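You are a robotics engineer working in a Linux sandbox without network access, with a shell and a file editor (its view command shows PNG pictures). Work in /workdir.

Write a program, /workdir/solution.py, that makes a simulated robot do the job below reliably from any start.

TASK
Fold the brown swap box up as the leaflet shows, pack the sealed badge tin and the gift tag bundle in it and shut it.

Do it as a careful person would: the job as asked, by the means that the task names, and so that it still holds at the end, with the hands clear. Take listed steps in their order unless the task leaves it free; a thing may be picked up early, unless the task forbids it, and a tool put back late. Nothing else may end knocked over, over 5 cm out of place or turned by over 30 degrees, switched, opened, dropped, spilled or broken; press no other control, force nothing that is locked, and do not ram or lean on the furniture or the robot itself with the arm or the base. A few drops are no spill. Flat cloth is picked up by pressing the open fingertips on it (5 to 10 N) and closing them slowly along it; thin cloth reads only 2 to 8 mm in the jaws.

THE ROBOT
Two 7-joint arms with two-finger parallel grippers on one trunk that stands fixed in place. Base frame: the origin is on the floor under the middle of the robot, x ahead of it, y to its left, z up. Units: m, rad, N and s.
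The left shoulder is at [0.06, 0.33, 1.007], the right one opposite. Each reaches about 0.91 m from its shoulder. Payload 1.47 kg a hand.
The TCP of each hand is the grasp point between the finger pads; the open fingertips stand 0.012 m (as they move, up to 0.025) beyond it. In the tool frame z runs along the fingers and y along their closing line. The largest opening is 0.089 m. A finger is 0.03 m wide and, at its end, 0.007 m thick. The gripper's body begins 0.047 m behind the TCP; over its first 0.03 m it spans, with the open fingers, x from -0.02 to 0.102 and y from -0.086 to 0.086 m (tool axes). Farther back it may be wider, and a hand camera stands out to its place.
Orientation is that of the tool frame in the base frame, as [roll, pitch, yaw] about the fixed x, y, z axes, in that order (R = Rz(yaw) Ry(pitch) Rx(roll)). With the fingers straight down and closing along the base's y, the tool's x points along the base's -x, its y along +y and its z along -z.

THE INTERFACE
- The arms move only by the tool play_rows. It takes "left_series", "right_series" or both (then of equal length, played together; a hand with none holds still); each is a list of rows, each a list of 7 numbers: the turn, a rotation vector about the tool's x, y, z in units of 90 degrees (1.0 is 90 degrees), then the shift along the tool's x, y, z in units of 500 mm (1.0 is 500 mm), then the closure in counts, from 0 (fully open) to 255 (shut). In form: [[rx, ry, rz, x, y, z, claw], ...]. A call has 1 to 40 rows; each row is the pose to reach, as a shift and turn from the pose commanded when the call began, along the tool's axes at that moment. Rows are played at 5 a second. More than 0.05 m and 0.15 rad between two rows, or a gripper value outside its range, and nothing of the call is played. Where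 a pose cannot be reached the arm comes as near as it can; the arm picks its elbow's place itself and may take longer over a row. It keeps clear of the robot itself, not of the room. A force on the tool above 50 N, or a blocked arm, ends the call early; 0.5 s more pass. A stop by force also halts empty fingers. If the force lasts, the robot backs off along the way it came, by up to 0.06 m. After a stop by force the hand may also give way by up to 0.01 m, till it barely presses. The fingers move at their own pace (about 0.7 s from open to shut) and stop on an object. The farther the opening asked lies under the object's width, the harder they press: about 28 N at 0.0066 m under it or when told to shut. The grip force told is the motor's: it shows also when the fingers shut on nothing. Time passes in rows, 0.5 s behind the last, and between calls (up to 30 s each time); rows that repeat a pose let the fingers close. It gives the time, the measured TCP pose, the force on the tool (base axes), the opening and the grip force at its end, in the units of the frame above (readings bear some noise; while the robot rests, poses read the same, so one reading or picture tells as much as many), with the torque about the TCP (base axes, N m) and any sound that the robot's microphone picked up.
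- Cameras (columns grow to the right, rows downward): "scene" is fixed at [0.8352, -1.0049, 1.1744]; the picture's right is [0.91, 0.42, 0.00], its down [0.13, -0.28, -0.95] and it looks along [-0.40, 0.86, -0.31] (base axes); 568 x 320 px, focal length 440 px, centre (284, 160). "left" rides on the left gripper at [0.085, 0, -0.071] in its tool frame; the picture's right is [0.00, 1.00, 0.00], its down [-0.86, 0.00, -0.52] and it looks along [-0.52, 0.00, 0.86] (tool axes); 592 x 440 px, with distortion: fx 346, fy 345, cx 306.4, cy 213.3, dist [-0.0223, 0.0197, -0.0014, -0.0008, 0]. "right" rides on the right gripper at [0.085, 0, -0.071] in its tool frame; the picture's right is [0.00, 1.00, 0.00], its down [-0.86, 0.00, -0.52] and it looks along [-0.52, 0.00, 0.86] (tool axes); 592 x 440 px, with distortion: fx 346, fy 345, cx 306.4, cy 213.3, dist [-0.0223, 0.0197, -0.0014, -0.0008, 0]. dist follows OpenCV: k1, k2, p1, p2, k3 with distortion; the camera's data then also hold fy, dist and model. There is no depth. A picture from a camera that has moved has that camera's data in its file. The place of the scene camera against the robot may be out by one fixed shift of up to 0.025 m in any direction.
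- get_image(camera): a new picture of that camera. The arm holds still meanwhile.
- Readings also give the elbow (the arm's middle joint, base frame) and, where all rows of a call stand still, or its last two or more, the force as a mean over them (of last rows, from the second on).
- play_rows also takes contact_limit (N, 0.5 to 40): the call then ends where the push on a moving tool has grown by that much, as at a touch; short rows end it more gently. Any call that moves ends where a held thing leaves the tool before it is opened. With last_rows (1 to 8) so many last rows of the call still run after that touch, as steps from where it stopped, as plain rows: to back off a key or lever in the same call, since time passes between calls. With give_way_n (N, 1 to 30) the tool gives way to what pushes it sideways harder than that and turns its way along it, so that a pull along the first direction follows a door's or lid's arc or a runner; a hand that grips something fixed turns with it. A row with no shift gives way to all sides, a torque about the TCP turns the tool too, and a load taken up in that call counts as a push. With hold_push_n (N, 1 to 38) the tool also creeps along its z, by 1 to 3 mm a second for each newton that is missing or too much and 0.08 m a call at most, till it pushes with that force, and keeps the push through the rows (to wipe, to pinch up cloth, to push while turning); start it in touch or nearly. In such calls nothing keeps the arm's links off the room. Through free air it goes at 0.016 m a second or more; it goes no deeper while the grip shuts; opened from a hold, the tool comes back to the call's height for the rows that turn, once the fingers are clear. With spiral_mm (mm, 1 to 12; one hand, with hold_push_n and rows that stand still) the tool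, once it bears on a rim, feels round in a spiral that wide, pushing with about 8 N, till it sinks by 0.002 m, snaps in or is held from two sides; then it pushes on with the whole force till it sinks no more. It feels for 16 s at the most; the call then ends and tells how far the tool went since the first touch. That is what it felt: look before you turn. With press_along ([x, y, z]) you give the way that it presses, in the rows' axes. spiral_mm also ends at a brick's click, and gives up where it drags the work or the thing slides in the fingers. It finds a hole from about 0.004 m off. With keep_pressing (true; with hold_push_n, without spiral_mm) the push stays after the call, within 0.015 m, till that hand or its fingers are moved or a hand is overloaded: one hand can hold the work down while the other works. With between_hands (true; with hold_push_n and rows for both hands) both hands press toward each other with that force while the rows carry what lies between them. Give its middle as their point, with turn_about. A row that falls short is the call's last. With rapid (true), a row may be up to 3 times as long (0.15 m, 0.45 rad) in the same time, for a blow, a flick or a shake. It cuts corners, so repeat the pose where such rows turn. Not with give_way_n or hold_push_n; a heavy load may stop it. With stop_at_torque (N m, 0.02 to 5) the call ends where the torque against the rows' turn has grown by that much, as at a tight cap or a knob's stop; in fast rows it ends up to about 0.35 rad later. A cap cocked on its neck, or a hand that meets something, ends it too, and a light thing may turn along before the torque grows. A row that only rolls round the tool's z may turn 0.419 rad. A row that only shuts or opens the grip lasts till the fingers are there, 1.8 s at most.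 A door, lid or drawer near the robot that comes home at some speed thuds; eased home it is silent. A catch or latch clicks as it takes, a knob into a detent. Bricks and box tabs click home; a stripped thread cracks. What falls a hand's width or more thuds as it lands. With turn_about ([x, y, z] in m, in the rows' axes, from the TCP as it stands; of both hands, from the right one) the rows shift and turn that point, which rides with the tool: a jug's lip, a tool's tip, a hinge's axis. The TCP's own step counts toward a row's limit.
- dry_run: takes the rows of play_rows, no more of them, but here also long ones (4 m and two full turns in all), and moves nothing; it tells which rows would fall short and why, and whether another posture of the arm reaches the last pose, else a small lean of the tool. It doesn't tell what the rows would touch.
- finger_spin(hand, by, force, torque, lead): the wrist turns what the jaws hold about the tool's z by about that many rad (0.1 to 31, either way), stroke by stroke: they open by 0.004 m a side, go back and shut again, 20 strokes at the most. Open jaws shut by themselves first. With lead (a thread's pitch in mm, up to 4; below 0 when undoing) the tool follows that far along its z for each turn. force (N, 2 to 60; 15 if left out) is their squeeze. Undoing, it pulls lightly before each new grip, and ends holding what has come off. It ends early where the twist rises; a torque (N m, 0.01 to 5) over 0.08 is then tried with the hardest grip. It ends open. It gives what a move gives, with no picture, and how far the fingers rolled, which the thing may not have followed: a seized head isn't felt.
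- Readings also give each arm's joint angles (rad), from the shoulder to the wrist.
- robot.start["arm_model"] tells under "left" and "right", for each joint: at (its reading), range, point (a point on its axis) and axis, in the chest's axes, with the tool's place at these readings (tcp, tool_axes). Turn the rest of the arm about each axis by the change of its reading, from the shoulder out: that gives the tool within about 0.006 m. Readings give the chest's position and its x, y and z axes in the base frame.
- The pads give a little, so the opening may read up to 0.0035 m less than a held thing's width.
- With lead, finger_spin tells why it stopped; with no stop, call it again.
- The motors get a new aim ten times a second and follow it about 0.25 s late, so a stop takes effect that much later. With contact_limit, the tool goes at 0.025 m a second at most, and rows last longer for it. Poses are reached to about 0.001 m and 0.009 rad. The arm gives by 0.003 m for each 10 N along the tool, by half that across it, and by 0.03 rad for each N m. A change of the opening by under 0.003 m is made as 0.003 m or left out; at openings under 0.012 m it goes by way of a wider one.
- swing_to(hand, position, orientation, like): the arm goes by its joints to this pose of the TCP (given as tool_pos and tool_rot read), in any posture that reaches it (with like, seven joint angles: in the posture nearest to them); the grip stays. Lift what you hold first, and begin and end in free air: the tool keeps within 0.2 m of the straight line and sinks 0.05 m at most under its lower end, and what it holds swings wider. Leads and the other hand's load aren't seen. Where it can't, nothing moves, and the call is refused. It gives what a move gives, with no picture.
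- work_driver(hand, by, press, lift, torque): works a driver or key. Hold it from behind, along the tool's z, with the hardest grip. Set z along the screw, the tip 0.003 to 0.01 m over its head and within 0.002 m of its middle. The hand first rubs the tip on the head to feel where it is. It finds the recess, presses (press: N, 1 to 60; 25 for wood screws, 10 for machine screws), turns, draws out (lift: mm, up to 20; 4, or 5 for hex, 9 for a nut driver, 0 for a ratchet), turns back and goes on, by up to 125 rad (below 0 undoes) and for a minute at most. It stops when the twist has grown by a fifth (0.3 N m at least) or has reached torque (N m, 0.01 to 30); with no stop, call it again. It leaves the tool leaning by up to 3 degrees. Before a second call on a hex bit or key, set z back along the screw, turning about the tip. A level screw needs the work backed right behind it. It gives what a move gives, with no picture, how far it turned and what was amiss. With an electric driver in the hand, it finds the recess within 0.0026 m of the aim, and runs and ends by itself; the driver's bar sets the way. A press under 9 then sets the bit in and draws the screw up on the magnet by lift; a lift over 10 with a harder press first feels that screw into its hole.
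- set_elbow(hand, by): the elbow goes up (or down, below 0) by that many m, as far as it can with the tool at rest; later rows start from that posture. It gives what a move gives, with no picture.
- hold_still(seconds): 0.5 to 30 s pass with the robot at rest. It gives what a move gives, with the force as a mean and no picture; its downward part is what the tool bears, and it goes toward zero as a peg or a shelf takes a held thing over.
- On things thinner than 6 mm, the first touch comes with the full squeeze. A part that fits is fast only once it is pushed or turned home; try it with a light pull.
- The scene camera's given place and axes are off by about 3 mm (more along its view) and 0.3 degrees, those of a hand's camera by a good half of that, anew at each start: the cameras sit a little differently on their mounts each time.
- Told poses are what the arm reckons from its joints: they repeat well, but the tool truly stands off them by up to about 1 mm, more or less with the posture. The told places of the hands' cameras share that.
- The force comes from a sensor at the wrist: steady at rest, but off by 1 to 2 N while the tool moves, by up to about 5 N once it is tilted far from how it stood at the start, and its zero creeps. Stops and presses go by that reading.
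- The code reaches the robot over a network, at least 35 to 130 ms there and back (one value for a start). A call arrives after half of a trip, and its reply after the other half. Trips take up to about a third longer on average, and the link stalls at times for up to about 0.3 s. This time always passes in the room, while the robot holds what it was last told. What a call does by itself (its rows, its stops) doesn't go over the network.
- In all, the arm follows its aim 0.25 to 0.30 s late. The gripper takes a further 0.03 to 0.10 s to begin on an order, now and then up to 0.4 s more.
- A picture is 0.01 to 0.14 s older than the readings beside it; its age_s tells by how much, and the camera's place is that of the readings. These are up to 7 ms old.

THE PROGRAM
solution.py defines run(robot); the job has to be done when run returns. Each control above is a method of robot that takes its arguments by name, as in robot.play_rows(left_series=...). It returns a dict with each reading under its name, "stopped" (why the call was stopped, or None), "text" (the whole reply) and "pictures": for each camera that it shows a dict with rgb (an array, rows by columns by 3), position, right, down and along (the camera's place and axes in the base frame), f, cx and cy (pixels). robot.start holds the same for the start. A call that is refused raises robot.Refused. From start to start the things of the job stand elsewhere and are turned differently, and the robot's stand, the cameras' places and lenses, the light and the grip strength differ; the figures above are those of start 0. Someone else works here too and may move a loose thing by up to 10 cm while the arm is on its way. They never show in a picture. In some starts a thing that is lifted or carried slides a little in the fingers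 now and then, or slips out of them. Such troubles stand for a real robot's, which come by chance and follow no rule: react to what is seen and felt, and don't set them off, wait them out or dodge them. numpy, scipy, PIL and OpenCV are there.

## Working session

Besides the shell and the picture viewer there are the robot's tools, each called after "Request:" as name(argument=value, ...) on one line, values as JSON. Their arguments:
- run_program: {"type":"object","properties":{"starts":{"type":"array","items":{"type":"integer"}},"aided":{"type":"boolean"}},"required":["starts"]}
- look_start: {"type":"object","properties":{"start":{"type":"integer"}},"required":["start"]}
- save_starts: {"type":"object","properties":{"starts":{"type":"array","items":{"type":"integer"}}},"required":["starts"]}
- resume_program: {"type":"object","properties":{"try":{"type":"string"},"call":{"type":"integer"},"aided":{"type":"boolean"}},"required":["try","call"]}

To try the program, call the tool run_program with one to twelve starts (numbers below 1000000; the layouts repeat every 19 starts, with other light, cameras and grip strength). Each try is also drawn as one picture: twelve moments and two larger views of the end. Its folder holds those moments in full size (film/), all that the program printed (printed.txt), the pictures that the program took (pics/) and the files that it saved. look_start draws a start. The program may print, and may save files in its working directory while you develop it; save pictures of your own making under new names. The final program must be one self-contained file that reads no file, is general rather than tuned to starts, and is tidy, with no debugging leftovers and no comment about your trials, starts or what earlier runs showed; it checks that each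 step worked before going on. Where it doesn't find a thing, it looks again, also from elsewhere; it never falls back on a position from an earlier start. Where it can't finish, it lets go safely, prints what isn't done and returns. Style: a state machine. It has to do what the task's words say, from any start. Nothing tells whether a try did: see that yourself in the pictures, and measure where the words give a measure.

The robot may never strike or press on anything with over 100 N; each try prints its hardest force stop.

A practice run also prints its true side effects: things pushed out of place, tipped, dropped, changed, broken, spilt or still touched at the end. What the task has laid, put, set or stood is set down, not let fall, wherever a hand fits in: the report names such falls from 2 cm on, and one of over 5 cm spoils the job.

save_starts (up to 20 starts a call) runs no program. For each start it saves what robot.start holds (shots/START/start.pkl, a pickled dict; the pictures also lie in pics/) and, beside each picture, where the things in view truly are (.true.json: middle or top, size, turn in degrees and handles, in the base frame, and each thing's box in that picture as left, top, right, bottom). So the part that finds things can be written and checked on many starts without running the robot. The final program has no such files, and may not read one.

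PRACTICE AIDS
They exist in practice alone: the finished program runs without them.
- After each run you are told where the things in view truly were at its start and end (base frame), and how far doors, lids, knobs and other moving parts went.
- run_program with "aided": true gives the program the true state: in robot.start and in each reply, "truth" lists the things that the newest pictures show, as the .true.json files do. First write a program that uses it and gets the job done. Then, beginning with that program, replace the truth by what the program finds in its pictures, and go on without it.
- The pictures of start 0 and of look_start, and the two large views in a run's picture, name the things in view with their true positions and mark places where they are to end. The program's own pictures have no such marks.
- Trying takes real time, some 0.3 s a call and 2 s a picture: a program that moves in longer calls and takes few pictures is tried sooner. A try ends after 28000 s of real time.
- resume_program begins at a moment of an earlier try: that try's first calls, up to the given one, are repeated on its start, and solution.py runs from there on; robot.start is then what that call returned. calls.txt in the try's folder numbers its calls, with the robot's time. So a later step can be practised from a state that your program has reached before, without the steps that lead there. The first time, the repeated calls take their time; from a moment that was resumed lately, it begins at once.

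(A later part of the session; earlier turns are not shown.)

```bash
cd /workdir/dev/src; cat p3_room.py p4_arm.py p5_plan.py
```

```text
# ---------------------------------------------------------------- the table and what stands on it

Kind = namedtuple("Kind", "colour_height width length fill")
KINDS = {"tags": Kind(16, 48, 80, 0.87), "tin": Kind(13, 54, 54, 0.72)}
DOUBTFUL = 12


class Thing(namedtuple("Thing", "kind origin yaw misfit", defaults=[0])):
    """The tin or the tags. Its frame stands under its middle, with x across its width.

    misfit tells by how many mm what was seen of it differs from its size and shape; it is infinite
    while the thing is missing from this place.
    """

    @property
    def axes(self):
        return turn(Z, self.yaw)

    @property
    def balls(self):
        spec = KINDS[self.kind]
        half = self.axes[:, 1] * (spec.length - spec.width) / 2000
        return np.c_[self.origin + np.outer([-1, 0, 1], half) + 0.004 * Z, np.full(3, spec.width / 2000 + 0.003)]

    def gap(self, points):
        """How far the nearest of these points is from it, seen from above."""
        return (norm((points[..., None, :] - self.balls[:, :3])[..., :2]) - self.balls[:, 3]).min((-1, -2))


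def sightings(eyes, view, kind, floor_z):
    """The patches in a picture that have a thing's colour and about its size."""
    spec = KINDS[kind]
    top = floor_z + spec.colour_height / 1000
    for mask in view.patches(kind):
        blobs, _ = ndimage.label(grown(mask, 1))
        found = []
        for label, region in enumerate(ndimage.find_objects(blobs), 1):
            rows, columns = np.nonzero(mask[region] & (blobs[region] == label))
            if len(rows) >= 20:
                pixels = np.c_[columns + region[1].start, rows + region[0].start]
                found.append(view.on_plane(pixels, eyes.error[view.hand], top)[:, :2] * 1000)
        # The band round the tags cuts their colour in two, so pairs of patches are tried as well.
        for patches in [*itertools.combinations(found, 1), *itertools.combinations(found, 2)]:
            if norm(patches[0][0] - patches[-1][0]) > 2 * spec.length:
                continue
            points = np.vstack(patches).astype(np.float32)
            middle, sides, angle = cv2.minAreaRect(points)
            origin = np.array([middle[0] / 1000, middle[1] / 1000, floor_z])
            distance = norm(origin - view.eye) * 1000
            misfit = abs(min(sides) - spec.width) + abs(max(sides) - spec.length)
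            covered = len(points) * (distance / view.focal[0]) ** 2 / (spec.width * spec.length)
            if misfit < 20 and covered > 0.25 and distance < 1100:
                fill = cv2.contourArea(cv2.convexHull(points)) / (sides[0] * sides[1])
                yield Thing(kind, origin, angle + 90 * (sides[0] > sides[1]), misfit + 100 * max(0, spec.fill - fill))


def spot_thing(eyes, views, kind, floor_z=TABLE_Z):
    """The tin or the tags, where most pictures show it; None if none does."""
    seen = []
    for view in views:
        thing = min(sightings(eyes, view, kind, floor_z), key=lambda t: t.misfit, default=None)
        if thing:
            seen.append((thing, thing.misfit + 40 * norm(thing.origin - view.eye)))

    def doubt(entry):
        return entry[1] - 10 * sum(norm(entry[0].origin - thing.origin) < 0.02 for thing, _ in seen)

    return min(seen, key=doubt)[0] if seen else None


def surer(known, seen):
    """A thing that is only partly seen, about where it was known to be, is taken not to have moved."""
    doubtful = known and seen.misfit > max(DOUBTFUL, known.misfit)
    return known if doubtful and norm(seen.origin - known.origin) < 0.028 else seen


class Room:
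    """Where the table is bare, and how far any point is from what stands on it."""

    CELL = 0.008
    CORNER = np.array([0.1, -1.0, TABLE_Z])
    SIZE = (130, 210, 50)

    def __init__(self, eyes, views, box, things):
        cells = self.CORNER + np.indices((*self.SIZE[:2], 1))[:, :, :, 0].transpose(1, 2, 0) * self.CELL
        table = floor = np.zeros(self.SIZE[:2], bool)
        ahead = cells[..., 0] > 0.2
        clear = []
        for view in views:
            bare, wood = self.bare_pixels(eyes, view, box)
            table = table | eyes.seen(view, bare, cells) & ahead
            floor = floor | eyes.seen(view, wood, cells)
            clear.append(bare | wood)
        for thing in things:
            table |= norm((cells - thing.origin)[..., :2]) < KINDS[thing.kind].length / 2000 + 0.015
        hull = cv2.convexHull(np.argwhere(table)[:, ::-1].astype(np.int32))
        self.table = cv2.fillConvexPoly(np.zeros(table.shape, np.uint8), hull, 1) > 0
        standing = ~table & ~grown(floor, 1) & ahead & (self.table | (cells[..., 0] > 0.5))
        standing = grown(shrunk(standing, 1), 1)
        column = cells[standing][:, None] + Z * self.CELL * np.arange(self.SIZE[2])[:, None]
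        empty = np.any([eyes.seen(view, mask, column) for view, mask in zip(views, clear)], axis=0)
        layers = np.zeros(table.shape)
        layers[standing] = (np.cumsum(empty, axis=1) < 2).sum(1)
        layers = ndimage.grey_closing(layers, footprint=disc(5))
        solid = np.arange(self.SIZE[2]) < layers[..., None]
        self.height = layers * self.CELL
        self.distance = (ndimage.distance_transform_edt(~solid) - ndimage.distance_transform_edt(solid)) * self.CELL
        self.inset = (ndimage.distance_transform_edt(self.table) - ndimage.distance_transform_edt(~self.table)) * self.CELL

    @staticmethod
    def bare_pixels(eyes, view, box):
        """The even table top that joins on to the blank, with the blank; and the wooden floor."""
        slope = np.hypot(*np.gradient(view.light))
        even = view.pale & (slope < max(0.018, 3.5 * np.median(slope[view.pale])))
        blank = grown(eyes.silhouette(view, box), 2) & ~view.hidden
        parts, _ = ndimage.label(shrunk(even, 5))
        contact = np.bincount(parts[grown(blank, 12)], minlength=1)
        joined = np.isin(parts, np.nonzero(contact[1:] > 0.15 * contact[1:].sum())[0] + 1)
        return grown(joined, 7) | blank, grown(shrunk(grown(view.rusty, 1), 6), 6)

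    def lookup(self, field, points):
        index = ((points - self.CORNER) / self.CELL)[..., :field.ndim]
        return ndimage.map_coordinates(field, np.moveaxis(index, -1, 0), order=1, mode="nearest")

    def clearance(self, points):
        return self.lookup(self.distance, points) + np.maximum(0, points[..., 2] - TABLE_Z - self.SIZE[2] * self.CELL)

    def on_table(self, points):
        """How far inside the table's edge points lie."""
        return self.lookup(self.inset, points)


# ---------------------------------------------------------------- the arms

Pose = namedtuple("Pose", "p R width")
SHOULDER = {"left": np.array([0.06, 0.33, 1.007]), "right": np.array([0.06, -0.33, 1.007])}
UPPER_ARM, FOREARM, WRIST_OFFSET, HAND_LENGTH = 0.2977, 0.3512, 0.076, 0.247
OPEN = 88.7


def other(hand):
    return HANDS[hand == "left"]


def tip_length(width):
    """How far the fingertips stand beyond the TCP, in m."""
    return np.sqrt(0.055 ** 2 - (0.035465 - (OPEN - width) / 2000) ** 2) - 0.030039


def lean(toward, angle):
    """The direction of the fingers when the wrist leans that way from upright."""
    return -Z * cosd(angle) - toward * sind(angle)


def hand_at(tip, fingers, closing, camera, width=0.0, pad=0):
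    """The pose with the fingertips' middle at tip, or one pad's tip (-1 or 1 along closing)."""
    z = unit(fingers)
    y = unit(across(closing, z))
    R = np.column_stack([np.cross(y, z), y, z])
    p = (np.asarray(tip) - y * pad * width / 2) / 1000 - z * tip_length(width)
    return Pose(p, R if R[:, 0] @ camera >= 0 else R * [-1, -1, 1], width)


def camera_at(eye, target, down):
    """The pose from which the hand's camera shows target clear of the fingers."""
    sight = unit(target - eye)
    down = unit(across(down, sight))
    R = np.column_stack([np.cross(down, sight), down, sight]) @ turn(X, -9)
    R = R @ np.array([[0, 1, 0], [-0.8552, 0, -0.5182], [-0.5182, 0, 0.8552]])
    return Pose(eye / 1000 - R @ [0.085, 0, -0.071], R, OPEN)


def shifted(pose, by):
    return pose._replace(p=pose.p + np.asarray(by) / 1000)


def backed(pose, by):
    return shifted(pose, -by * pose.R[:, 2])


def in_base(frame, pose):
    return Pose(frame.origin + frame.axes @ pose.p, frame.axes @ pose.R, pose.width)


def halfway(hand, a, b):
    """An easy pose between two others, high up on an arc about the shoulder."""
    spokes = across(np.array([a.p, b.p]) - SHOULDER[hand], Z)
    ahead = unit(unit(spokes).sum(0))
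    tip = across(SHOULDER[hand], Z) + ahead * np.clip(norm(spokes).mean(), 0.35, 0.5) + Z * max(a.p[2], b.p[2], 1.02)
    return hand_at(tip * 1000, -Z, np.cross(Z, ahead), ahead, a.width)


def posture(hand, p, R):
    """Elbow-up joint angles (degrees) for many poses, with the wrist's and the elbow's places."""
    z = R[..., 2]
    root = p - HAND_LENGTH * z - SHOULDER[hand]
    forearm = unit(root - 0.25 * Z)
    for _ in range(4):
        out = unit(across(forearm, z))
        wrist = root - WRIST_OFFSET * out
        ahead = unit(wrist * [1, 1, 0])
        span = norm(wrist)
        pitch = np.degrees(np.arctan2(norm(wrist[..., :2]), wrist[..., 2]))
        upper, lower = (np.degrees(np.arccos(np.clip((a * a + span ** 2 - b * b) / (2 * a * span), -1, 1)))
                        for a, b in ((UPPER_ARM, FOREARM), (FOREARM, UPPER_ARM)))
        slope = (pitch + lower + 12.75)[..., None]
        forearm = ahead * sind(slope) + Z * cosd(slope)

    def angle(a, b, about):
        return np.degrees(np.arctan2(dot(np.cross(a, b), about), dot(a, b)))

    bend = unit(np.cross(forearm, z))
    joints = np.stack([angle(ahead, X, Z), pitch - upper - 10.16, 0 * span, upper + lower + 22.91,
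                       angle(bend, np.cross(Z, ahead), forearm), angle(forearm, z, bend),
                       angle(R[..., 0], out, z)], -1)
    joints[..., ::2] *= np.sign(SHOULDER[hand][1])
    rise = (pitch - upper)[..., None]
    elbow = UPPER_ARM * (ahead * sind(rise) + Z * cosd(rise))
    return joints, wrist + SHOULDER[hand], elbow + SHOULDER[hand]


BALL_RADII = np.array([14, 14, 16, 16, 18, 18, 28, 28, 24, 20, 40, 40, 44, 48, 60, 50, 52, 55, 65, 60, 65]) / 1000
FINGER_BALLS = 6


def balls(hand, p, R, width):
    """Centres of the balls that stand for fingers, camera, gripper and arm, with the arm's joint angles."""
    joints, wrist, elbow = posture(hand, p, R)
    local = []
    for w in width:
        tip = tip_length(w) * 1000
        pairs = [(w / 2 + 6, tip - 10), (w / 2 + 8, tip - 35), (36 + 0.37 * w, tip - 66), (26, -70)]
        local.append([(0, s * y, z) for y, z in pairs for s in (-1, 1)]
                     + [(92, 0, -83), (55, 0, -110), (0, -18, -115), (0, 18, -115), (0, 0, -165), (0, 0, -225)])
    gripper = p[..., None, :] + np.array(local) / 1000 @ np.swapaxes(R, -1, -2)
    arm = [*np.linspace(wrist, elbow, 5), (elbow + SHOULDER[hand]) / 2, 0 * elbow + SHOULDER[hand]]
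    return np.concatenate([gripper, np.stack(arm, -2)], -2), joints, wrist


def arm_balls(hand, poses):
    """The balls of one arm at each of these poses, as x, y, z and radius."""
    centres = balls(hand, *(np.array(values) for values in zip(*poses)))[0]
    return np.concatenate([centres, np.broadcast_to(BALL_RADII[:, None], (*centres.shape[:2], 1))], -1)


def arms_gap(a, b):
    """The least distance between two arms, given the centres of their balls."""
    squares = dot(a, a)[..., None] + dot(b, b)[..., None, :] - 2 * a @ np.swapaxes(b, -1, -2)
    return (np.sqrt(np.abs(squares)) - BALL_RADII - BALL_RADII[:, None]).min((-1, -2))


class Rig:
    """Moves the hands through poses of the base frame and keeps their last readings."""

    def __init__(self, robot):
        self.robot = robot
        self.reply = robot.start
        self.clicks = 0
        self.aim = {hand: self.pose(hand) for hand in HANDS}

    def pose(self, hand):
        R = Rotation.from_euler("xyz", self.reply[hand + "_tool_rot"]).as_matrix()
        return Pose(np.array(self.reply[hand + "_tool_pos"]), R, self.reply[hand + "_width"] * 1000)

    def force(self, hand):
        return np.array(self.reply[hand + "_wrist_force"])

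    def sync(self, hand):
        self.aim[hand] = self.pose(hand)._replace(width=self.aim[hand].width)

    def call(self, control, **arguments):
        try:
            reply = getattr(self.robot, control)(**arguments)
        except self.robot.Refused as refusal:
            raise OutOfReach(f"{control} was refused: {refusal}") from None
        self.clicks += sum(line.count("click") for line in reply["text"].splitlines() if "heard" in line)
        return reply

    def view(self, hand):
        view = View(hand, self.call("get_image", camera=hand)["pictures"][hand])
        view.hide(arm_balls(other(hand), [self.pose(other(hand))])[0])
        return view

    def swing(self, hand, pose):
        self.reply = self.call("swing_to", hand=hand, position=pose.p.tolist(),
                               orientation=Rotation.from_matrix(pose.R).as_euler("xyz").tolist(),
                               like=np.radians(posture(hand, pose.p, pose.R)[0]).tolist())
        self.sync(hand)
        if self.reply["stopped"]:
            raise Trouble(self.reply["stopped"])

    def rows(self, paths, step, spin):
        """Paths of equal length cut into rows of at most step mm and spin degrees."""
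        rows, last = [], {hand: self.aim[hand] for hand in paths}
        for poses in zip(*paths.values()):
            goal = dict(zip(paths, poses))
            twist = {h: rotvec(last[h].R.T @ goal[h].R) for h in paths}
            size = max(max(norm(goal[h].p - last[h].p) * 1000 / step, np.degrees(norm(twist[h])) / spin) for h in paths)
            count = max(1, int(np.ceil(size - 1e-6)))
            for t in np.arange(1, count + 1) / count:
                rows.append({h: Pose(a.p + (goal[h].p - a.p) * t, a.R @ Rotation.from_rotvec(twist[h] * t).as_matrix(),
                                     a.width + (goal[h].width - a.width) * t) for h, a in last.items()})
            last = goal
        return rows

    def series(self, hand, rows):
        p, R, _ = self.aim[hand]
        return [[*(rotvec(R.T @ row[hand].R) / (np.pi / 2)).tolist(), *((row[hand].p - p) @ R / 0.5).tolist(),
                 float(np.clip(255 * (1 - row[hand].width / OPEN), 0, 255))] for row in rows]

    def play(self, paths, step=30, spin=7.5, carrying=False, along=None, **options):
        """Play paths, by hand. Returns True if a touch that was asked for ended them."""
        rows, slips = self.rows(paths, step, spin), 0
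        while rows:
            if along is not None:
                options["press_along"] = (along @ self.aim[next(iter(paths))].R).tolist()
            self.reply = self.call("play_rows", **{h + "_series": self.series(h, rows[:40]) for h in paths}, **options)
            stopped = self.reply["stopped"] or ""
            short = [line for line in self.reply["text"].splitlines() if "out of reach" in line]
            row = re.search(r"in row (\d+)", stopped)
            done = min(int(row[1]) if row else 40, 40, len(rows))
            self.aim.update(rows[done - 1])
            if stopped or short:
                for hand in paths:
                    self.sync(hand)
            if "as much as was asked" in stopped and not short:
                return True
            if "left the tool" in stopped and not carrying and slips < 4:
                slips += 1
                rows = self.rows({h: [r[h] for r in rows[done - 1:]] for h in paths}, step * 1.01, spin * 1.01)
            elif stopped:
                raise Trouble(stopped)
            elif short and max(map(float, re.findall(r"short by ([\d.]+) m", short[0])), default=1) > 0.003:
                raise OutOfReach(short[0])
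            else:
                rows = rows[done:]
        return False

    def go(self, hand, *poses, **options):
        return self.play({hand: poses}, **options)

    def grip(self, hand, width, **options):
        self.go(hand, self.aim[hand]._replace(width=width), **options)
        return self.pose(hand).width

    def push(self, hand, force, along, poses, **options):
        """Follow poses while pushing with a steady force."""
        self.go(hand, *poses, hold_push_n=force, along=along, **options)
        self.sync(hand)

    def press(self, hand, force, rows=8, along=-Z, **options):
        self.push(hand, force, along, [self.aim[hand]] * rows, **options)

    def unload(self, hand, by):
        """Back off from a push; only in free air does the hand stand where it was told."""
        self.sync(hand)
        self.go(hand, shifted(self.aim[hand], by))
        self.sync(hand)


# ---------------------------------------------------------------- choosing how and where to work

PLACE = ("x", "y", "yaw")
MOVE_COST = 4
ARMS_APART = 0.035
BASE = Box(z=0.0)


def spread(points, count):
    """The indices, in order, of the last point and of those that lie farthest apart."""
    chosen = {len(points) - 1}
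    distance = norm(points - points[-1])
    while len(chosen) < count and distance.max() > 0.004:
        chosen.add(distance.argmax())
        distance = np.minimum(distance, norm(points - points[distance.argmax()]))
    return sorted(chosen)


class Way:
    """One way for one hand to do a piece of work, as named legs of poses.

    A plan is a Way, a list of plans of which one is to be chosen, or a tuple of plans that are all needed.
    """

    partner = None

    def __init__(self, hand, legs, bias=0.0, **facts):
        self.hand, self.legs, self.bias = hand, legs, bias
        self.__dict__.update(facts)
        poses = [pose for leg in legs.values() for pose in leg]
        p, R, width = (np.array(values) for values in zip(*poses))
        keys = spread(np.c_[p, p - HAND_LENGTH * R[..., 2], 0.1 * R[..., 0]], 14)
        self.p, self.R, self.width = p[keys], R[keys], width[keys]

    def balls(self, origins, axes, keys=slice(None)):
        return balls(self.hand, origins[:, None] + self.p[keys] @ np.swapaxes(axes, 1, 2), axes[:, None] @ self.R[keys],
                     self.width[keys])


def beside(partner, plan):
    """The plan, done while the other hand stays at the end of its way."""
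    if not isinstance(plan, Way):
        return type(plan)(beside(partner, part) for part in plan)
    way = copy.copy(plan)
    way.partner = partner
    return way


def held(holds, *work):
    return [(hold, *beside(hold, work)) for hold in holds]


def low_points(plan, frame):
    """Where a chosen plan brings any part of an arm near the table."""
    if not isinstance(plan, Way):
        return np.vstack([low_points(part, frame) for part in plan])
    centres = plan.balls(frame.origin[None], frame.axes[None])[0]
    return centres[centres[..., 2] - BALL_RADII < TABLE_Z + 0.045]


def excess(value, limit, scale):
    return (np.maximum(value - limit, 0) / scale) ** 2


class Planner:
    """Rates plans by how hard they are on the arm and how near they come to anything. Below 5 is at ease."""

    def __init__(self, room):
        self.room = room

    def strains(self, way, origins, axes, obstacles):
        """What speaks against a way in each of many frames. obstacles are balls, as rows of x, y, z, radius."""
        centres, joints, wrist = way.balls(origins, axes)
        span = norm(wrist - SHOULDER[way.hand])
        rolls = np.abs(np.unwrap(joints[..., 4::2], period=360, axis=1))
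        terms = {"reach": excess(span, 0.62, 0.01) + excess(span, 0.643, 0.001) + excess(joints[..., 3], 165, 5),
                 "wrist": excess(-joints[..., 5], -22, 7) + excess(joints[..., 5], 160, 7),
                 "roll": excess(rolls, 155, 7) + excess(rolls, 172, 2),
                 "table": excess(BALL_RADII + TABLE_Z - centres[..., 2], -0.008, 0.004)[..., FINGER_BALLS:],
                 "trunk": excess(BALL_RADII + 0.2 - centres[..., 0], 0, 0.01) * (centres[..., 2] < 0.9)}
        if way.partner:
            gap = arms_gap(centres, way.partner.balls(origins, axes, slice(-1, None))[0])
            terms["arms"] = excess(-gap, -ARMS_APART, 0.005)
        if self.room:
            terms["room"] = excess(np.minimum(BALL_RADII - self.room.clearance(centres), 0.03), -0.015, 0.007)
        if len(obstacles):
            gap = (norm(centres[..., None, :] - obstacles[:, :3]) - obstacles[:, 3]).min(-1) - BALL_RADII
            terms["obstacles"] = excess(-gap, -0.01, 0.005)
        return {name: term.reshape(len(origins), -1).max(1) for name, term in terms.items()}

    def cost(self, plan, origins, axes, obstacles=()):
        if isinstance(plan, Way):
            return plan.bias + sum(self.strains(plan, origins, axes, obstacles).values())
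        costs = [self.cost(part, origins, axes, obstacles) for part in plan]
        return np.min(costs, 0) if isinstance(plan, list) else np.sum(costs, 0)

    def choose(self, plan, frame, obstacles=()):
        """The cost of a plan in one frame, and the plan with its choices made."""
        if isinstance(plan, Way):
            return self.cost(plan, frame.origin[None], frame.axes[None], obstacles)[0], plan
        parts = [self.choose(part, frame, obstacles) for part in plan]
        if isinstance(plan, list):
            return min(parts, key=lambda part: part[0])
        return sum(part[0] for part in parts), tuple(part[1] for part in parts)

    def standing_cost(self, box, origins, axes, support):
        """The cost of the box itself standing in each frame, with these points of it over the table."""
        def placed(points):
            return origins[:, None] + points / 1000 @ np.swapaxes(axes, 1, 2)

        return (excess(-self.room.clearance(placed(self.outline(box))).min(1), -0.022, 0.006)
                + excess(-self.room.on_table(placed(support)).min(1), -0.012, 0.004))

    def place(self, box, plans, support, things, heading, shunned):
        """A better place for the box, for the first of these plans and if it can for the rest; None if it may stay."""
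        grid = np.mgrid[0.3:0.72:0.015, -0.5:0.25:0.015, heading - 56:heading + 57:7].reshape(3, -1).T
        places = np.vstack([[box["x"], box["y"], box["yaw"]], grid])
        origins, axes = np.c_[places[:, :2], np.full(len(places), box["z"])], turn(Z, places[:, 2])

        def distance(other_box):
            return 15 * norm(origins - other_box.origin) + np.abs(wrap(places[:, 2] - other_box["yaw"])) / 25

        total = self.standing_cost(box, origins, axes, support) + sum(20 * (distance(b) < 0.6) for b in shunned)
        stay = total[0] + excess(abs(wrap(box["yaw"] - heading)), 60, 4) + self.choose(plans[0], box)[0]
        if stay < MOVE_COST:
            return None
        total += distance(box)
        alive = 1 + np.argsort(total[1:])[:2500]
        total[alive] += self.cost(plans[0], origins[alive], axes[alive])
        now = total - distance(box)
        alive = alive[now[alive] < stay - MOVE_COST / 2]
        if not len(alive):
            return None
        alive = alive[np.argsort(total[alive])[:400]]
        for k, plan in enumerate(plans[1:6]):
            total[alive] += 0.4 * 0.85 ** k * np.minimum(self.cost(plan, origins[alive], axes[alive]), 10)
        outline = self.outline(box)
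        start = min(self.room.clearance(box.to_base(outline)).min(), 0.012)
        for i in alive:
            swept = np.vstack([b.to_base(outline) for b in between(box, box.but(dict(zip(PLACE, places[i]))))])
            total[i] += excess(-self.room.clearance(swept).min(), -start, 0.004)
            total[i] += sum(1.5 * (thing.gap(swept) < 0.03) for thing in things)
        return box.but(dict(zip(PLACE, places[alive[np.argmin(total[alive])]])))

    @staticmethod
    def outline(box):
        points = np.vstack(box.folded(EDGE_POINTS))[::7]
        return np.c_[points[:, :2], np.maximum(points[:, 2], 20)]


def between(a, b, count=8):
    """The box on its way from one place to another."""
    change = {"x": b["x"] - a["x"], "y": b["y"] - a["y"], "yaw": wrap(b["yaw"] - a["yaw"])}
    return [a.but({k: a[k] + t * change[k] for k in PLACE}) for t in np.linspace(0, 1, count + 1)]
```

```bash
cd /workdir/dev/src; cat p6_moves.py
```

```text
# ---------------------------------------------------------------- the folding moves, in the box frame

SIDES = (-1, 1)
FRONT, BACK = -1, 1
HALF, WALL, RIM_Y, RIM_Z, LID_LENGTH = 76.5, 43.1, -73, 46.5, 143


def flank(hinge, outward, camera):
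    """Poses in the upright plane across a crease: q is (outward, up) from the crease; pad -1 is the outer one."""
    def at(q, tilt, width=0, pad=0):
        return hand_at(hinge + outward * q[0] + Z * q[1], lean(outward, tilt), -outward, camera, width, pad)
    return at


def card_point(start, angle, along):
    """The point on a panel's outer face, in the plane across its crease."""
    return start + along * polar(angle) + THICK / 2 * polar(angle - 90)


CREASE = np.array([0, THICK / 2])


def rim_end(front, rim):
    return CREASE + WALL * polar(front) + 6.9 * polar(front + rim)


def hold_plan(hand, end, y=35, tilt=42):
    """Pin the floor down with shut fingers, leaning away toward one end."""
    return [Way(hand, {name: [hand_at((0, end * y, z), lean(end * Y, tilt), Y, s * X)]
                       for name, z in (("over", 12), ("down", -2))}) for s in SIDES]


def floor_plan(hand):
    """Pin the floor down between the standing walls."""
    return [Way(hand, {name: [hand_at((0, y, z), lean(-Y, tilt), np.cross(Z, camera), camera) for z in heights]
                       for name, heights in (("over", (65, 14)), ("down", (-2,)))})
            for camera, y, tilt in ((-Y, -30, 12), (Y, -30, 12), (-X, -22, 3), (X, -22, 3))]


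def edge_legs(at, length):
    """Set the outer pad down beside a panel's edge, to lift the edge by friction."""
    return {name: [at(q, 4.5, 60, -1)] for name, q in
            (("beside", (length + 8, 8)), ("touch", (length + 8, -5)), ("lifted", length * polar(50)))}


def side_way(hand, s, end, ramp):
    """Lift a side's edge, then get a finger under it and sweep it well past upright."""
    at, length = flank(s * HALF * X + end * 15 * Y, s * X, end * Y), 43.5

    def under(angle):
        tilt, overlap = np.interp(angle, [45, 90], [ramp, 3]), np.interp(angle, [12, 30, 60], [5, 7, 9])
        q = (card_point(CREASE, angle, length) - overlap * polar(90 - tilt) if angle + tilt < 90
             else card_point(CREASE, angle, length - overlap))
        return at((q[0], max(q[1], 3 + 6 * sind(tilt))), tilt, 60, -1)

    return Way(hand, {**edge_legs(at, length),
                      "enter": [shifted(under(12), s * 8 * X + up * Z) for up in (20, 0)] + [under(12)],
                      "sweep": [under(a) for a in (*np.linspace(17, 138, 24), 148, 158, 158)],
                      "return": [under(a) for a in range(135, 60, -10)] + [shifted(under(65), s * 5 * X + 30 * Z)]},
               bias=(25 - ramp) / 10, outward=s * X, length=length)


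def side_plan(hands, box, s):
    return [held(hold_plan(hands[-end], -end), [side_way(hands[end], s, end, ramp) for ramp in (25, 15)])
            for end in (FRONT, BACK)]


def ear_way(hand, s, end, side, first, top, fingers, bias):
    """Sweep an ear inward with shut fingers, from the angle first to the angle top."""
    up, inward = s * X * cosd(side) + Z * sind(side), Z * cosd(side) - s * X * sind(side)
    root = np.array([s * HALF, end * 73.2, THICK / 2]) + 34 * up
    radius = 32 if end == FRONT else 29
    R = hand_at(root, fingers, X, end * Y).R

    def at(angle):
        away = unit((end * Y * sind(angle) - inward * cosd(angle)) * [1, 1, 0])
        offset = THICK / 2 + 16 * abs(away @ R[:, 0]) + 12.5 * abs(away @ R[:, 1])
        touch = root + radius * (end * Y * cosd(angle) + inward * sind(angle))
        return hand_at(touch + away * offset + fingers * 14, fingers, X, end * Y)

    return Way(hand, {"enter": [shifted(at(first), 40 * Z), at(first)],
                      "sweep": [at(a) for a in (*np.arange(first + 7, top, 7), top, top, 140, 120, 100, 80, 65)],
                      "leave": [shifted(at(65), 50 * Z)]}, bias)


def ear_plan(hand, box, s, end, first, top):
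    side = box[sided("side", s)] if box[sided("side", s)] > 45 else 68
    leans = [(-Z, 0), (lean(end * Y, 12), 1), (lean(X, 10), 1), (lean(-X, 10), 1)]
    return [ear_way(hand, s, end, side, first, top, fingers, bias) for fingers, bias in leans]


def ears_plan(hands, box, end):
    top = 170 if end == FRONT else 158
    return held(hold_plan(hands[-end], -end, 25, 36), *(ear_plan(hands[end], box, s, end, -20, top) for s in SIDES))


def front_way(hand, camera):
    """Lift the inner wall's edge, take hold of it and swing the front wall up by it."""
    at = flank(-HALF * Y, -Y, camera)

    def grip(front, roll, width=0):
        start = rim_end(front, np.interp(roll, [0, 60, 150], [0, 10, 12]))
        q = card_point(start, front + roll, 19)
        return at(q, 90 - front - roll, max(width, 3), -1)._replace(width=width)

    opened = grip(50, 30)._replace(width=50)
    return Way(hand, {**edge_legs(flank(-121 * Y, -Y, camera), 45),
                      "enter": [at(q, tilt, 30, -1) for q, tilt in
                                (((100, 26), 30), ((100, 6), 30), ((80, 6), 30), ((72, 12), 28))] + [grip(5, 58, 30)],
                      "grip": [grip(5, 58, w) for w in (20, 10, 0)],
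                      "swing": [grip(a, np.interp(a, [5, 45, 92], [58, 50, 15])) for a in np.linspace(10, 92, 9)]
                      + [grip(80, 20), grip(65, 25), grip(50, 30)],
                      "leave": [opened, backed(opened, 50)]}, outward=-Y, length=45)


def front_plan(hands, box):
    return held(hold_plan(hands[BACK], BACK, 30, 35), [front_way(hands[FRONT], s * X) for s in SIDES])


def upright_way(hand, box):
    """Press both back ears down by their tips, first one and then the other, which holds the sides upright."""
    def ear(s, side, above=0):
        return np.array([s * (HALF + 34 * cosd(side) - 41 * sind(side) - 3), 0,
                         THICK / 2 + 34 * sind(side) + 41 * cosd(side) + above])

    def at(left, right, y):
        closing, width = unit(right - left), min(norm(right - left), OPEN)
        return hand_at(right - closing * width / 2 + y * Y, across(lean(Y, 8), closing), closing, Y, width)

    left, right = (np.clip(box[sided("side", s)], 60, 76) for s in SIDES)
    return Way(hand, {"over": [at(ear(-1, left, 18), ear(1, right, 9), 84)],
                      "down": [at(ear(-1, left, 11), ear(1, right), 84), at(ear(-1, left, 6), ear(1, 83), 81),
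                               at(ear(-1, left), ear(1, 83), 81), at(ear(-1, 78), ear(1, 86), 77),
                               at(ear(-1, 91), ear(1, 91), 73)]})


def rim_way(hand, camera):
    """Push the front wall upright and bend its rim over the ears."""
    plane = flank(-HALF * Y, -Y, camera)

    def at(front, rim, angle, tilt, beyond=0):
        q = card_point(rim_end(front, rim), angle, 7.5)
        return plane(q - 6 * polar(180 - tilt) + beyond * polar(270 - tilt), tilt)

    return Way(hand, {
        "enter": [backed(at(20, 0, 45, 52), 55), at(20, 0, 45, 52)],
        "raise": [at(*a) for a in ((45, 0, 75, 50), (60, 0, 92, 48), (75, 2, 110, 45), (90, 4, 128, 40))],
        "bend": [at(*a) for a in ((92, 8, 150, 30, 1), (92, 20, 155, 25, 3), (92, 40, 160, 20, 4),
                                  (92, 60, 170, 10, 4), (92, 80, 180, 0, 4), *[(92, 90, 180, 0, 6)] * 3)],
        "leave": [at(*a) for a in ((90, 50, 160, 20, -2), (80, 40, 140, 30, -4), (60, 35, 120, 35, -6),
                                   (40, 35, 100, 40, -15))]})


def roll_way(hand, s, camera):
    """Roll the inner wall over with the inner finger, until the two walls lie between the pads."""
    plane = flank(-HALF * Y + s * 48 * X, -Y, camera)

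    def at(front, angle):
        q = card_point(rim_end(front, np.interp(angle - front, [40, 70, 90, 130], [24, 45, 55, 62])), angle, 27)
        if angle < 165:
            return plane(q - 6 * np.clip((135 - angle) / 15, 0, 1) * polar(135), 45, 42, 1)
        gap = np.array([2, np.interp(angle, [175, 220], [31, 29])]) - q
        return plane(q, np.degrees(np.arctan2(-gap[1], gap[0])), norm(gap), 1)

    return Way(hand, {
        "enter": [shifted(at(35, 80), 40 * Z), at(35, 80)],
        "roll": [at(*a) for a in ((55, 105), (72, 125), (88, 145), (91, 160), (91, 175), (91, 190), (91, 205), (91, 220))],
        "pinch": [plane((1.5, z), 0, width, -1) for width, z in ((20, 25), (13.6, 17))],
        "tight": [plane((1.5, 17), 0, 10, -1)._replace(width=0)] * 3, "loose": [plane((1.5, 17), 0, 13.6, -1)] * 3})


def tab_way(hand, s, rearward):
    """Press the rim down beside the other hand, so that the tabs enter their slots."""
    toward, tilt = s * X * cosd(rearward) + Y * sind(rearward), 30 + rearward / 7

    def at(y, z):
        return hand_at([s * 54, y, z + 6 * sind(tilt)] - 5 * toward, lean(toward, tilt), toward, Y)

    return Way(hand, {"over": [at(30, 95), at(RIM_Y, 75), at(RIM_Y, 54)], "down": [at(RIM_Y, 44)]})


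def seat_plan(hand):
    return [Way(hand, {"over": [hand_at((0, RIM_Y, 56), -Z, X, end * Y)],
                       "down": [hand_at((0, RIM_Y, 42), -Z, X, end * Y)]}) for end in (FRONT, BACK)]


def lock_plan(hands, box):
    upright = upright_way(hands[BACK], box)
    rolls = [(s, roll_way(hands[FRONT], s, camera * X)) for s in SIDES for camera in SIDES]
    return (upright, beside(upright, [rim_way(hands[FRONT], s * X) for s in SIDES]),
            [(beside(upright, roll), beside(roll, [tab_way(hands[BACK], -s, a) for a in (0, 35, 60)])) for s, roll in rolls],
            seat_plan(hands[FRONT]))


def grip_ways(hand, foot, outward, angle, thick):
    """Take hold of a standing wall from above."""
    up = outward * cosd(angle) + Z * sind(angle)
    ways = []
    for s in SIDES:
        poses = [hand_at(foot + up * high, -up, outward, s * np.cross(Z, outward), width)
                 for high, width in ((62, 56), (16, 56), (14, thick))]
        ways.append(Way(hand, {"enter": poses[:2], "grip": poses[2:]}, thick=thick))
    return ways


def wall_grip_plan(hand):
    return grip_ways(hand, RIM_Y * Y, -Y, 90, 9)


def slide_ways(box, goal):
    """Slide the box by any wall that stands. The leg 'slide' is in the base frame."""
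    grips = []
    for hand in HANDS:
        for s in SIDES:
            side = box[sided("side", s)]
            for angle in (side, 88) if side > 50 else ():
                grips += grip_ways(hand, s * HALF * X + Z * THICK / 2, s * X, angle, 3)
    return [Way(grip.hand, {"slide": [in_base(b, grip.legs["grip"][0]._replace(width=0)) for b in between(box, goal)]},
                grip=grip) for grip in grips]


def lid_frame(back, lid=0):
    """The middle of the lid's hinge, the direction along the lid, and its inward normal."""
    return (np.r_[0, CREASE + WALL * polar(back)] + HALF * Y, np.r_[0, polar(back + lid)],
            np.r_[0, polar(back + lid + 90)])


def back_way(hand, s, rearward):
    """With the box tipped forward, get a finger under a wing's root and swing the back wall up."""
    def at(x, back, behind):
        _, along, inward = lid_frame(back)
        return hand_at([s * x, HALF, THICK / 2] + along * 82 - inward * behind, lean(toward, 47), np.cross(Z, toward), Z)

    toward = s * X * cosd(rearward) + Y * sind(rearward)
    return Way(hand, {"enter": [at(135, 18, 9), at(90, 18, 12)],
                      "take": [at(90, a, 14) for a in (19, 21, 23, 25)],
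                      "swing": [at(90, a, np.interp(a, [30, 90], [15, 8])) for a in (*range(30, 96, 5), 95, 95)],
                      "leave": [at(90, a, 16) for a in (85, 70, 55, 40, 32)] + [at(140, 32, 16)]},
               bias=rearward / 10)


def back_plan(hands, box):
    """The back ears are first pressed flat: while they stand out over the crease they jam the back wall."""
    return held(wall_grip_plan(hands[FRONT]), [back_way(hands[BACK], s, a) for s in SIDES for a in (0, 20, 35)],
                *(ear_plan(hands[BACK], box, s, BACK, 50, 177) for s in SIDES))


def lid_at_rest(box):
    return (box["back"], box["lid"]) if box["back"] > 15 else (38, 2)


def twist_way(hand, s, rest, camera):
    """Grip a wing along its crease and twist it past upright."""
    def at(back, angle, width=0, u=108, tool=None):
        hinge, along, inward = lid_frame(back)
        _, axis, normal = lid_frame(back if tool is None else tool)
        tip = hinge + s * 72 * X + along * u + 30 * (s * X * cosd(angle) + inward * sind(angle))
        return hand_at(tip, -axis, normal * cosd(angle) - s * X * sind(angle),
                       camera * (s * X * cosd(angle) + normal * sind(angle)), width)

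    return Way(hand, {"enter": [at(rest, 0, 80, 170, 60), at(rest, 0, 80, 108, 60)],
                      "grip": [at(55, 0, 40, 108, 63), at(68, 0, 12), at(68, 0)],
                      "twist": [at(68, a) for a in (*np.linspace(10, 118, 11), 118, 90, 75, 60)] + [at(55, 58), at(rest, 58)],
                      "leave": [at(rest, 58, 30), at(rest, 58, 30, 200)]})


def squeeze_way(hand, s, rest, camera):
    """Pinch a wing flat onto the lid between the fingertips' corners."""
    def at(back, lid, behind, angle, gap=0, drop=0, out=0):
        hinge, along, inward = lid_frame(back, lid)
        root = hinge + s * 72 * X + along * 100
        rear = root - s * X * behind - inward * (THICK / 2 + drop)
        q = card_point(np.zeros(2), angle, 28) + gap * polar(angle - 90)
        fore = root + s * X * q[0] + inward * q[1]
        closing = unit(fore - rear)
        fingers = unit(across(-along * cosd(20) - s * X * sind(20), closing))
        aside = s * np.cross(fingers, closing)
        aside *= np.sign(aside @ (s * X))
        return hand_at((rear + fore) / 2 + 16 * aside - fingers * out, fingers, closing, camera * aside, norm(fore - rear))

    low = rest[0] - 2, rest[1]
    return Way(hand, {
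        "enter": [at(*low, 12, 55, 14, 13, 75), at(*low, 12, 55, 14, 13), at(48, 10, 12, 55, 14)],
        "fold": [at(48, 10, *a) for a in ((14, 58), (20, 75), (27, 95), (28, 115), (28, 135), (28, 155), (28, 170))],
        "grip": [at(48, 10, 28, 179)._replace(width=0)],
        "leave": [at(48, 10, 28, a, 2) for a in (165, 140, 115, 90)]
        + [at(48, 10, 28, 80, 8), at(*low, 28, 80, 10, 10), at(*low, 28, 80, 10, 10, 80)]})


def wing_plan(hands, box, s):
    back, lid = lid_at_rest(box)
    return held(floor_plan(hands[FRONT]), [twist_way(hands[BACK], s, back + 0.7 * lid, c) for c in SIDES],
                [squeeze_way(hands[BACK], s, (back, lid), c) for c in SIDES])


def flap_way(hand, box, camera):
    """Grip the flap and bend it only so far that it stays springy: its spring is what holds the lid shut."""
    def at(state, width=0, out=0):
        hinge, along, inward = lid_frame(*state[:2])
        flap = along * cosd(state[2]) + inward * sind(state[2])
        return hand_at(hinge + along * LID_LENGTH + flap * (15 + out), -flap, np.cross(X, flap), camera, width)

    rest = lid_at_rest(box)
    first, bent, last = (*rest, box["flap"]), (25, 0, 100), (*np.minimum(rest, (40, 12)), 50)
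    return Way(hand, {"enter": [at(first, 80, 50), at(first, 80)], "grip": [at(first)],
                      "twist": [at(state) for state in (*np.linspace(first, bent, 11)[1:], *np.linspace(bent, last, 6))],
                      "leave": [at(last, 30), at(last, 30, 40)]}, rest=last)


def flap_plan(hands, box):
    return held(seat_plan(hands[FRONT]), [flap_way(hands[BACK], box, s * X) for s in SIDES])


def rim_hold_plan(hand, places=(0,)):
    """Steady the box by its rim, leaning clear of the closing lid."""
    fingers = lean(-Y, 45)
    tip = np.array([0, RIM_Y, RIM_Z]) + 6 * np.cross(X, fingers)
    return [Way(hand, {name: [hand_at(tip + x * X + up * Z, fingers, Y, s * X)] for name, up in (("over", 8), ("down", -5))},
                abs(x) / 25) for s in SIDES for x in places]


def lid_way(hand, rest, camera):
    """Bring the lid over with shut fingers from behind."""
    def at(back, lid, u, tilt, gap=0):
        hinge, along, inward = lid_frame(back, lid)
        fingers = lean(Y, tilt)
        closing = np.cross(fingers, X)
        corner = 6 * closing * np.clip(closing @ inward / 0.25, -1, 1)
        return hand_at(hinge + along * u - inward * (THICK / 2 + gap) - corner, fingers, closing, camera)

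    back, lid = rest
    if lid < 12:
        rising = (55, 14, 120, 55), (74, 16, 105, 55), (85, 20, 80, 55), (90, 30, 55, 52), (90, 45, 50, 48)
    else:
        # Once it has been bent, the lid's crease is too soft to bring the back wall along: push close to it.
        rising = (62, 30, 115, 55), (64, 30, 55, 55), (72, 30, 12, 55), (92, 30, 12, 52), (92, 48, 26, 48)
    return Way(hand, {
        "enter": [at(back - 12, lid, 135, 58, 14)],
        "raise": [at(*a) for a in ((back - 12, lid, 135, 58), (back, lid + 1, 128, 55), *rising[:-1])],
        "lower": [at(*a) for a in (rising[-1], (90, 58, 50, 44), (90, 68, 50, 40), (90, 68, 50, 40))],
        "poise": [at(90, 75, 50, 38)] * 2,
        "tuck": [at(90, a, 50, 38) for a in (80, 85, 85)],
        "shut": [at(90, a, 50, 35) for a in (90, 93, 96, 96)],
        "leave": [at(90, 90, 50, 35, gap) for gap in (8, 60)]})


def blade_way(hand):
    """Push the flap back behind the front wall with the side of the shut fingers."""
    fingers = lean(-Y, 10)

    def at(y, z):
        return hand_at(np.array([0, y, z]) - 16 * np.cross(X, fingers), fingers, X, -Y)

    return Way(hand, {"enter": [at(-112, 65)],
                      "push": [at(*a) for a in ((-90, 63), (-80, 58), (-72, 55), (-67, 54), (-63, 54), (-63, 54))],
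                      "leave": [at(-100, 60)]})


def shut_plan(hands, box):
    blade = blade_way(hands[FRONT])
    lids = [lid_way(hands[BACK], lid_at_rest(box), s * X) for s in SIDES]
    return seat_plan(hands[FRONT]), rim_hold_plan(hands[FRONT]), beside(blade, lids), blade


def drag_ways(hand, box, goal):
    """Slide the flat blank along under the shut fingers. These poses are in the base frame."""
    spots = [(0, y) for y in range(-150, 251, 50)] + [(x, y) for x in (-100, 100) for y in (-90, 0, 90)]
    stages = between(box, goal)
    ways = []
    for spot, tilt, roll in itertools.product(spots, (0, 18, 32), (0, -70, 70)):
        toward = unit(stages[4].to_box(SHOULDER[hand]) * [1, 1, 0] - [*spot, 0])
        camera = turn(Z, roll) @ -toward
        pose = hand_at([*spot, THICK + 15 * sind(tilt)], lean(toward, tilt), np.cross(Z, camera), camera)
        ways.append(Way(hand, {"slide": [in_base(b, pose) for b in stages]}, tilt / 12 + abs(roll) / 70, spot=np.array(spot)))
    return ways


def view_ways(hand, target, azimuth, down, distance=380, tilt=26):
    """Poses that look at a point from about this direction, with about this direction downward in the picture."""
    ways = []
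    for aside, flatter, roll in itertools.product((0, -20, 20, -45, 45), (0, -13), range(0, 360, 30)):
        toward = np.r_[polar(azimuth + aside), 0]
        eye = target + distance * (toward * sind(tilt + flatter) + Z * cosd(tilt + flatter))
        lower = turn(Z, roll) @ down
        ways.append(Way(hand, {"view": [camera_at(eye, target, lower)]},
                        (aside / 25) ** 2 + abs(flatter) / 10 + 2 * sind(roll) ** 2 + 1.5 * (1 - lower @ toward)))
    return ways


def park_ways(hand):
    side = np.sign(SHOULDER[hand][1])
    return [Way(hand, {"park": [hand_at((x, side * y, 1040), -Z, Y, X, OPEN)]}, bias)
            for x, y, bias in ((270, 560, 0), (200, 620, 1), (330, 450, 2))]


# ---------------------------------------------------------------- carrying the tin and the tags

SLOTS = {"tags": (28, 0, 0), "tin": (-31, 2, 90)}


def grasp_way(hand, kind, tilt):
    """Take a thing across its width, in its own frame. The hand leans so that both pads stay level."""
    tip = Y * 8 * sind(tilt) + Z * (5 + 15 * abs(sind(tilt)))
    pose = hand_at(tip, lean(-Y, tilt), X, Y, KINDS[kind].width)
    wide = pose._replace(width=OPEN - 4)
    return Way(hand, {"over": [shifted(wide, 75 * Z)], "down": [shifted(wide, up * Z) for up in (50, 22, 0)]},
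               abs(tilt) / 15, grasp=pose, tilt=tilt)


def slots(kind, box, s):
    x, y, yaw = SLOTS[kind]
    return [Thing(kind, box.to_base([s * x, y, THICK]), box["yaw"] + yaw + half) for half in (0, 180)]


def nudge_plan(hands, start, goal, twist):
    """Slide a thing along the box's floor under the shut fingers, while the other hand steadies the box."""
    def way(camera):
        def at(t, up):
            ahead = turn(Z, twist * t) @ camera
            return hand_at(start + (goal - start) * t + up * Z, -Z, np.cross(Z, ahead), ahead)

        return Way(hands[BACK], {"over": [at(0, 60), at(0, 42)], "down": [at(0, 10)],
                                 "slide": [at(t, 17) for t in (0, 0, 0.5, 1, 1)]})

    return held(rim_hold_plan(hands[FRONT], (0, -55, 55)), [way(camera) for camera in (X, -X, Y, -Y)])


def box_balls(box):
    cloud = np.vstack([box.cloud()[::5], box.cloud(FACE_POINTS)])
    cloud = cloud[cloud[:, 2] > TABLE_Z + 0.008]
    return np.c_[cloud, np.zeros(len(cloud))]


def carry_ways(way, start, goal, box, room):
    """Paths from one place to another that keep the thing level and just clear of what it passes."""
    cloud, ways = box.cloud(), []
    t = np.linspace(0, 1, 13)[:, None]
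    middle, aside = (start.origin + goal.origin) / 2, np.cross(Z, unit(goal.origin - start.origin))
    twist = wrap(goal.yaw - start.yaw)
    for bulge, spin in itertools.product(np.arange(-0.6, 0.61, 0.1), (twist, twist - 360 * np.sign(twist))):
        path = (1 - t) ** 2 * start.origin + 2 * t * (1 - t) * (middle + aside * bulge) + t ** 2 * goal.origin
        under = np.where(norm((path[:, None] - cloud)[..., :2]) < 0.08, cloud[:, 2], 0).max(1)
        path[:, 2] = ndimage.maximum_filter1d(np.maximum(under + 0.012, TABLE_Z + 0.028), 3)
        poses = [in_base(Thing(start.kind, p, start.yaw + spin * k), way.grasp) for p, k in zip(path, t[:, 0])]
        bias = ((path[:, 2].max() - TABLE_Z) / 0.04 + abs(bulge) / 0.15 + abs(spin) / 180
                + excess(-room.clearance(path[2:-2]).min(), -0.06, 0.008) + excess(-room.on_table(path).min(), -0.02, 0.01))
        ways.append(Way(way.hand, {"carry": poses}, bias, heights=path[:, 2]))
    return ways
```

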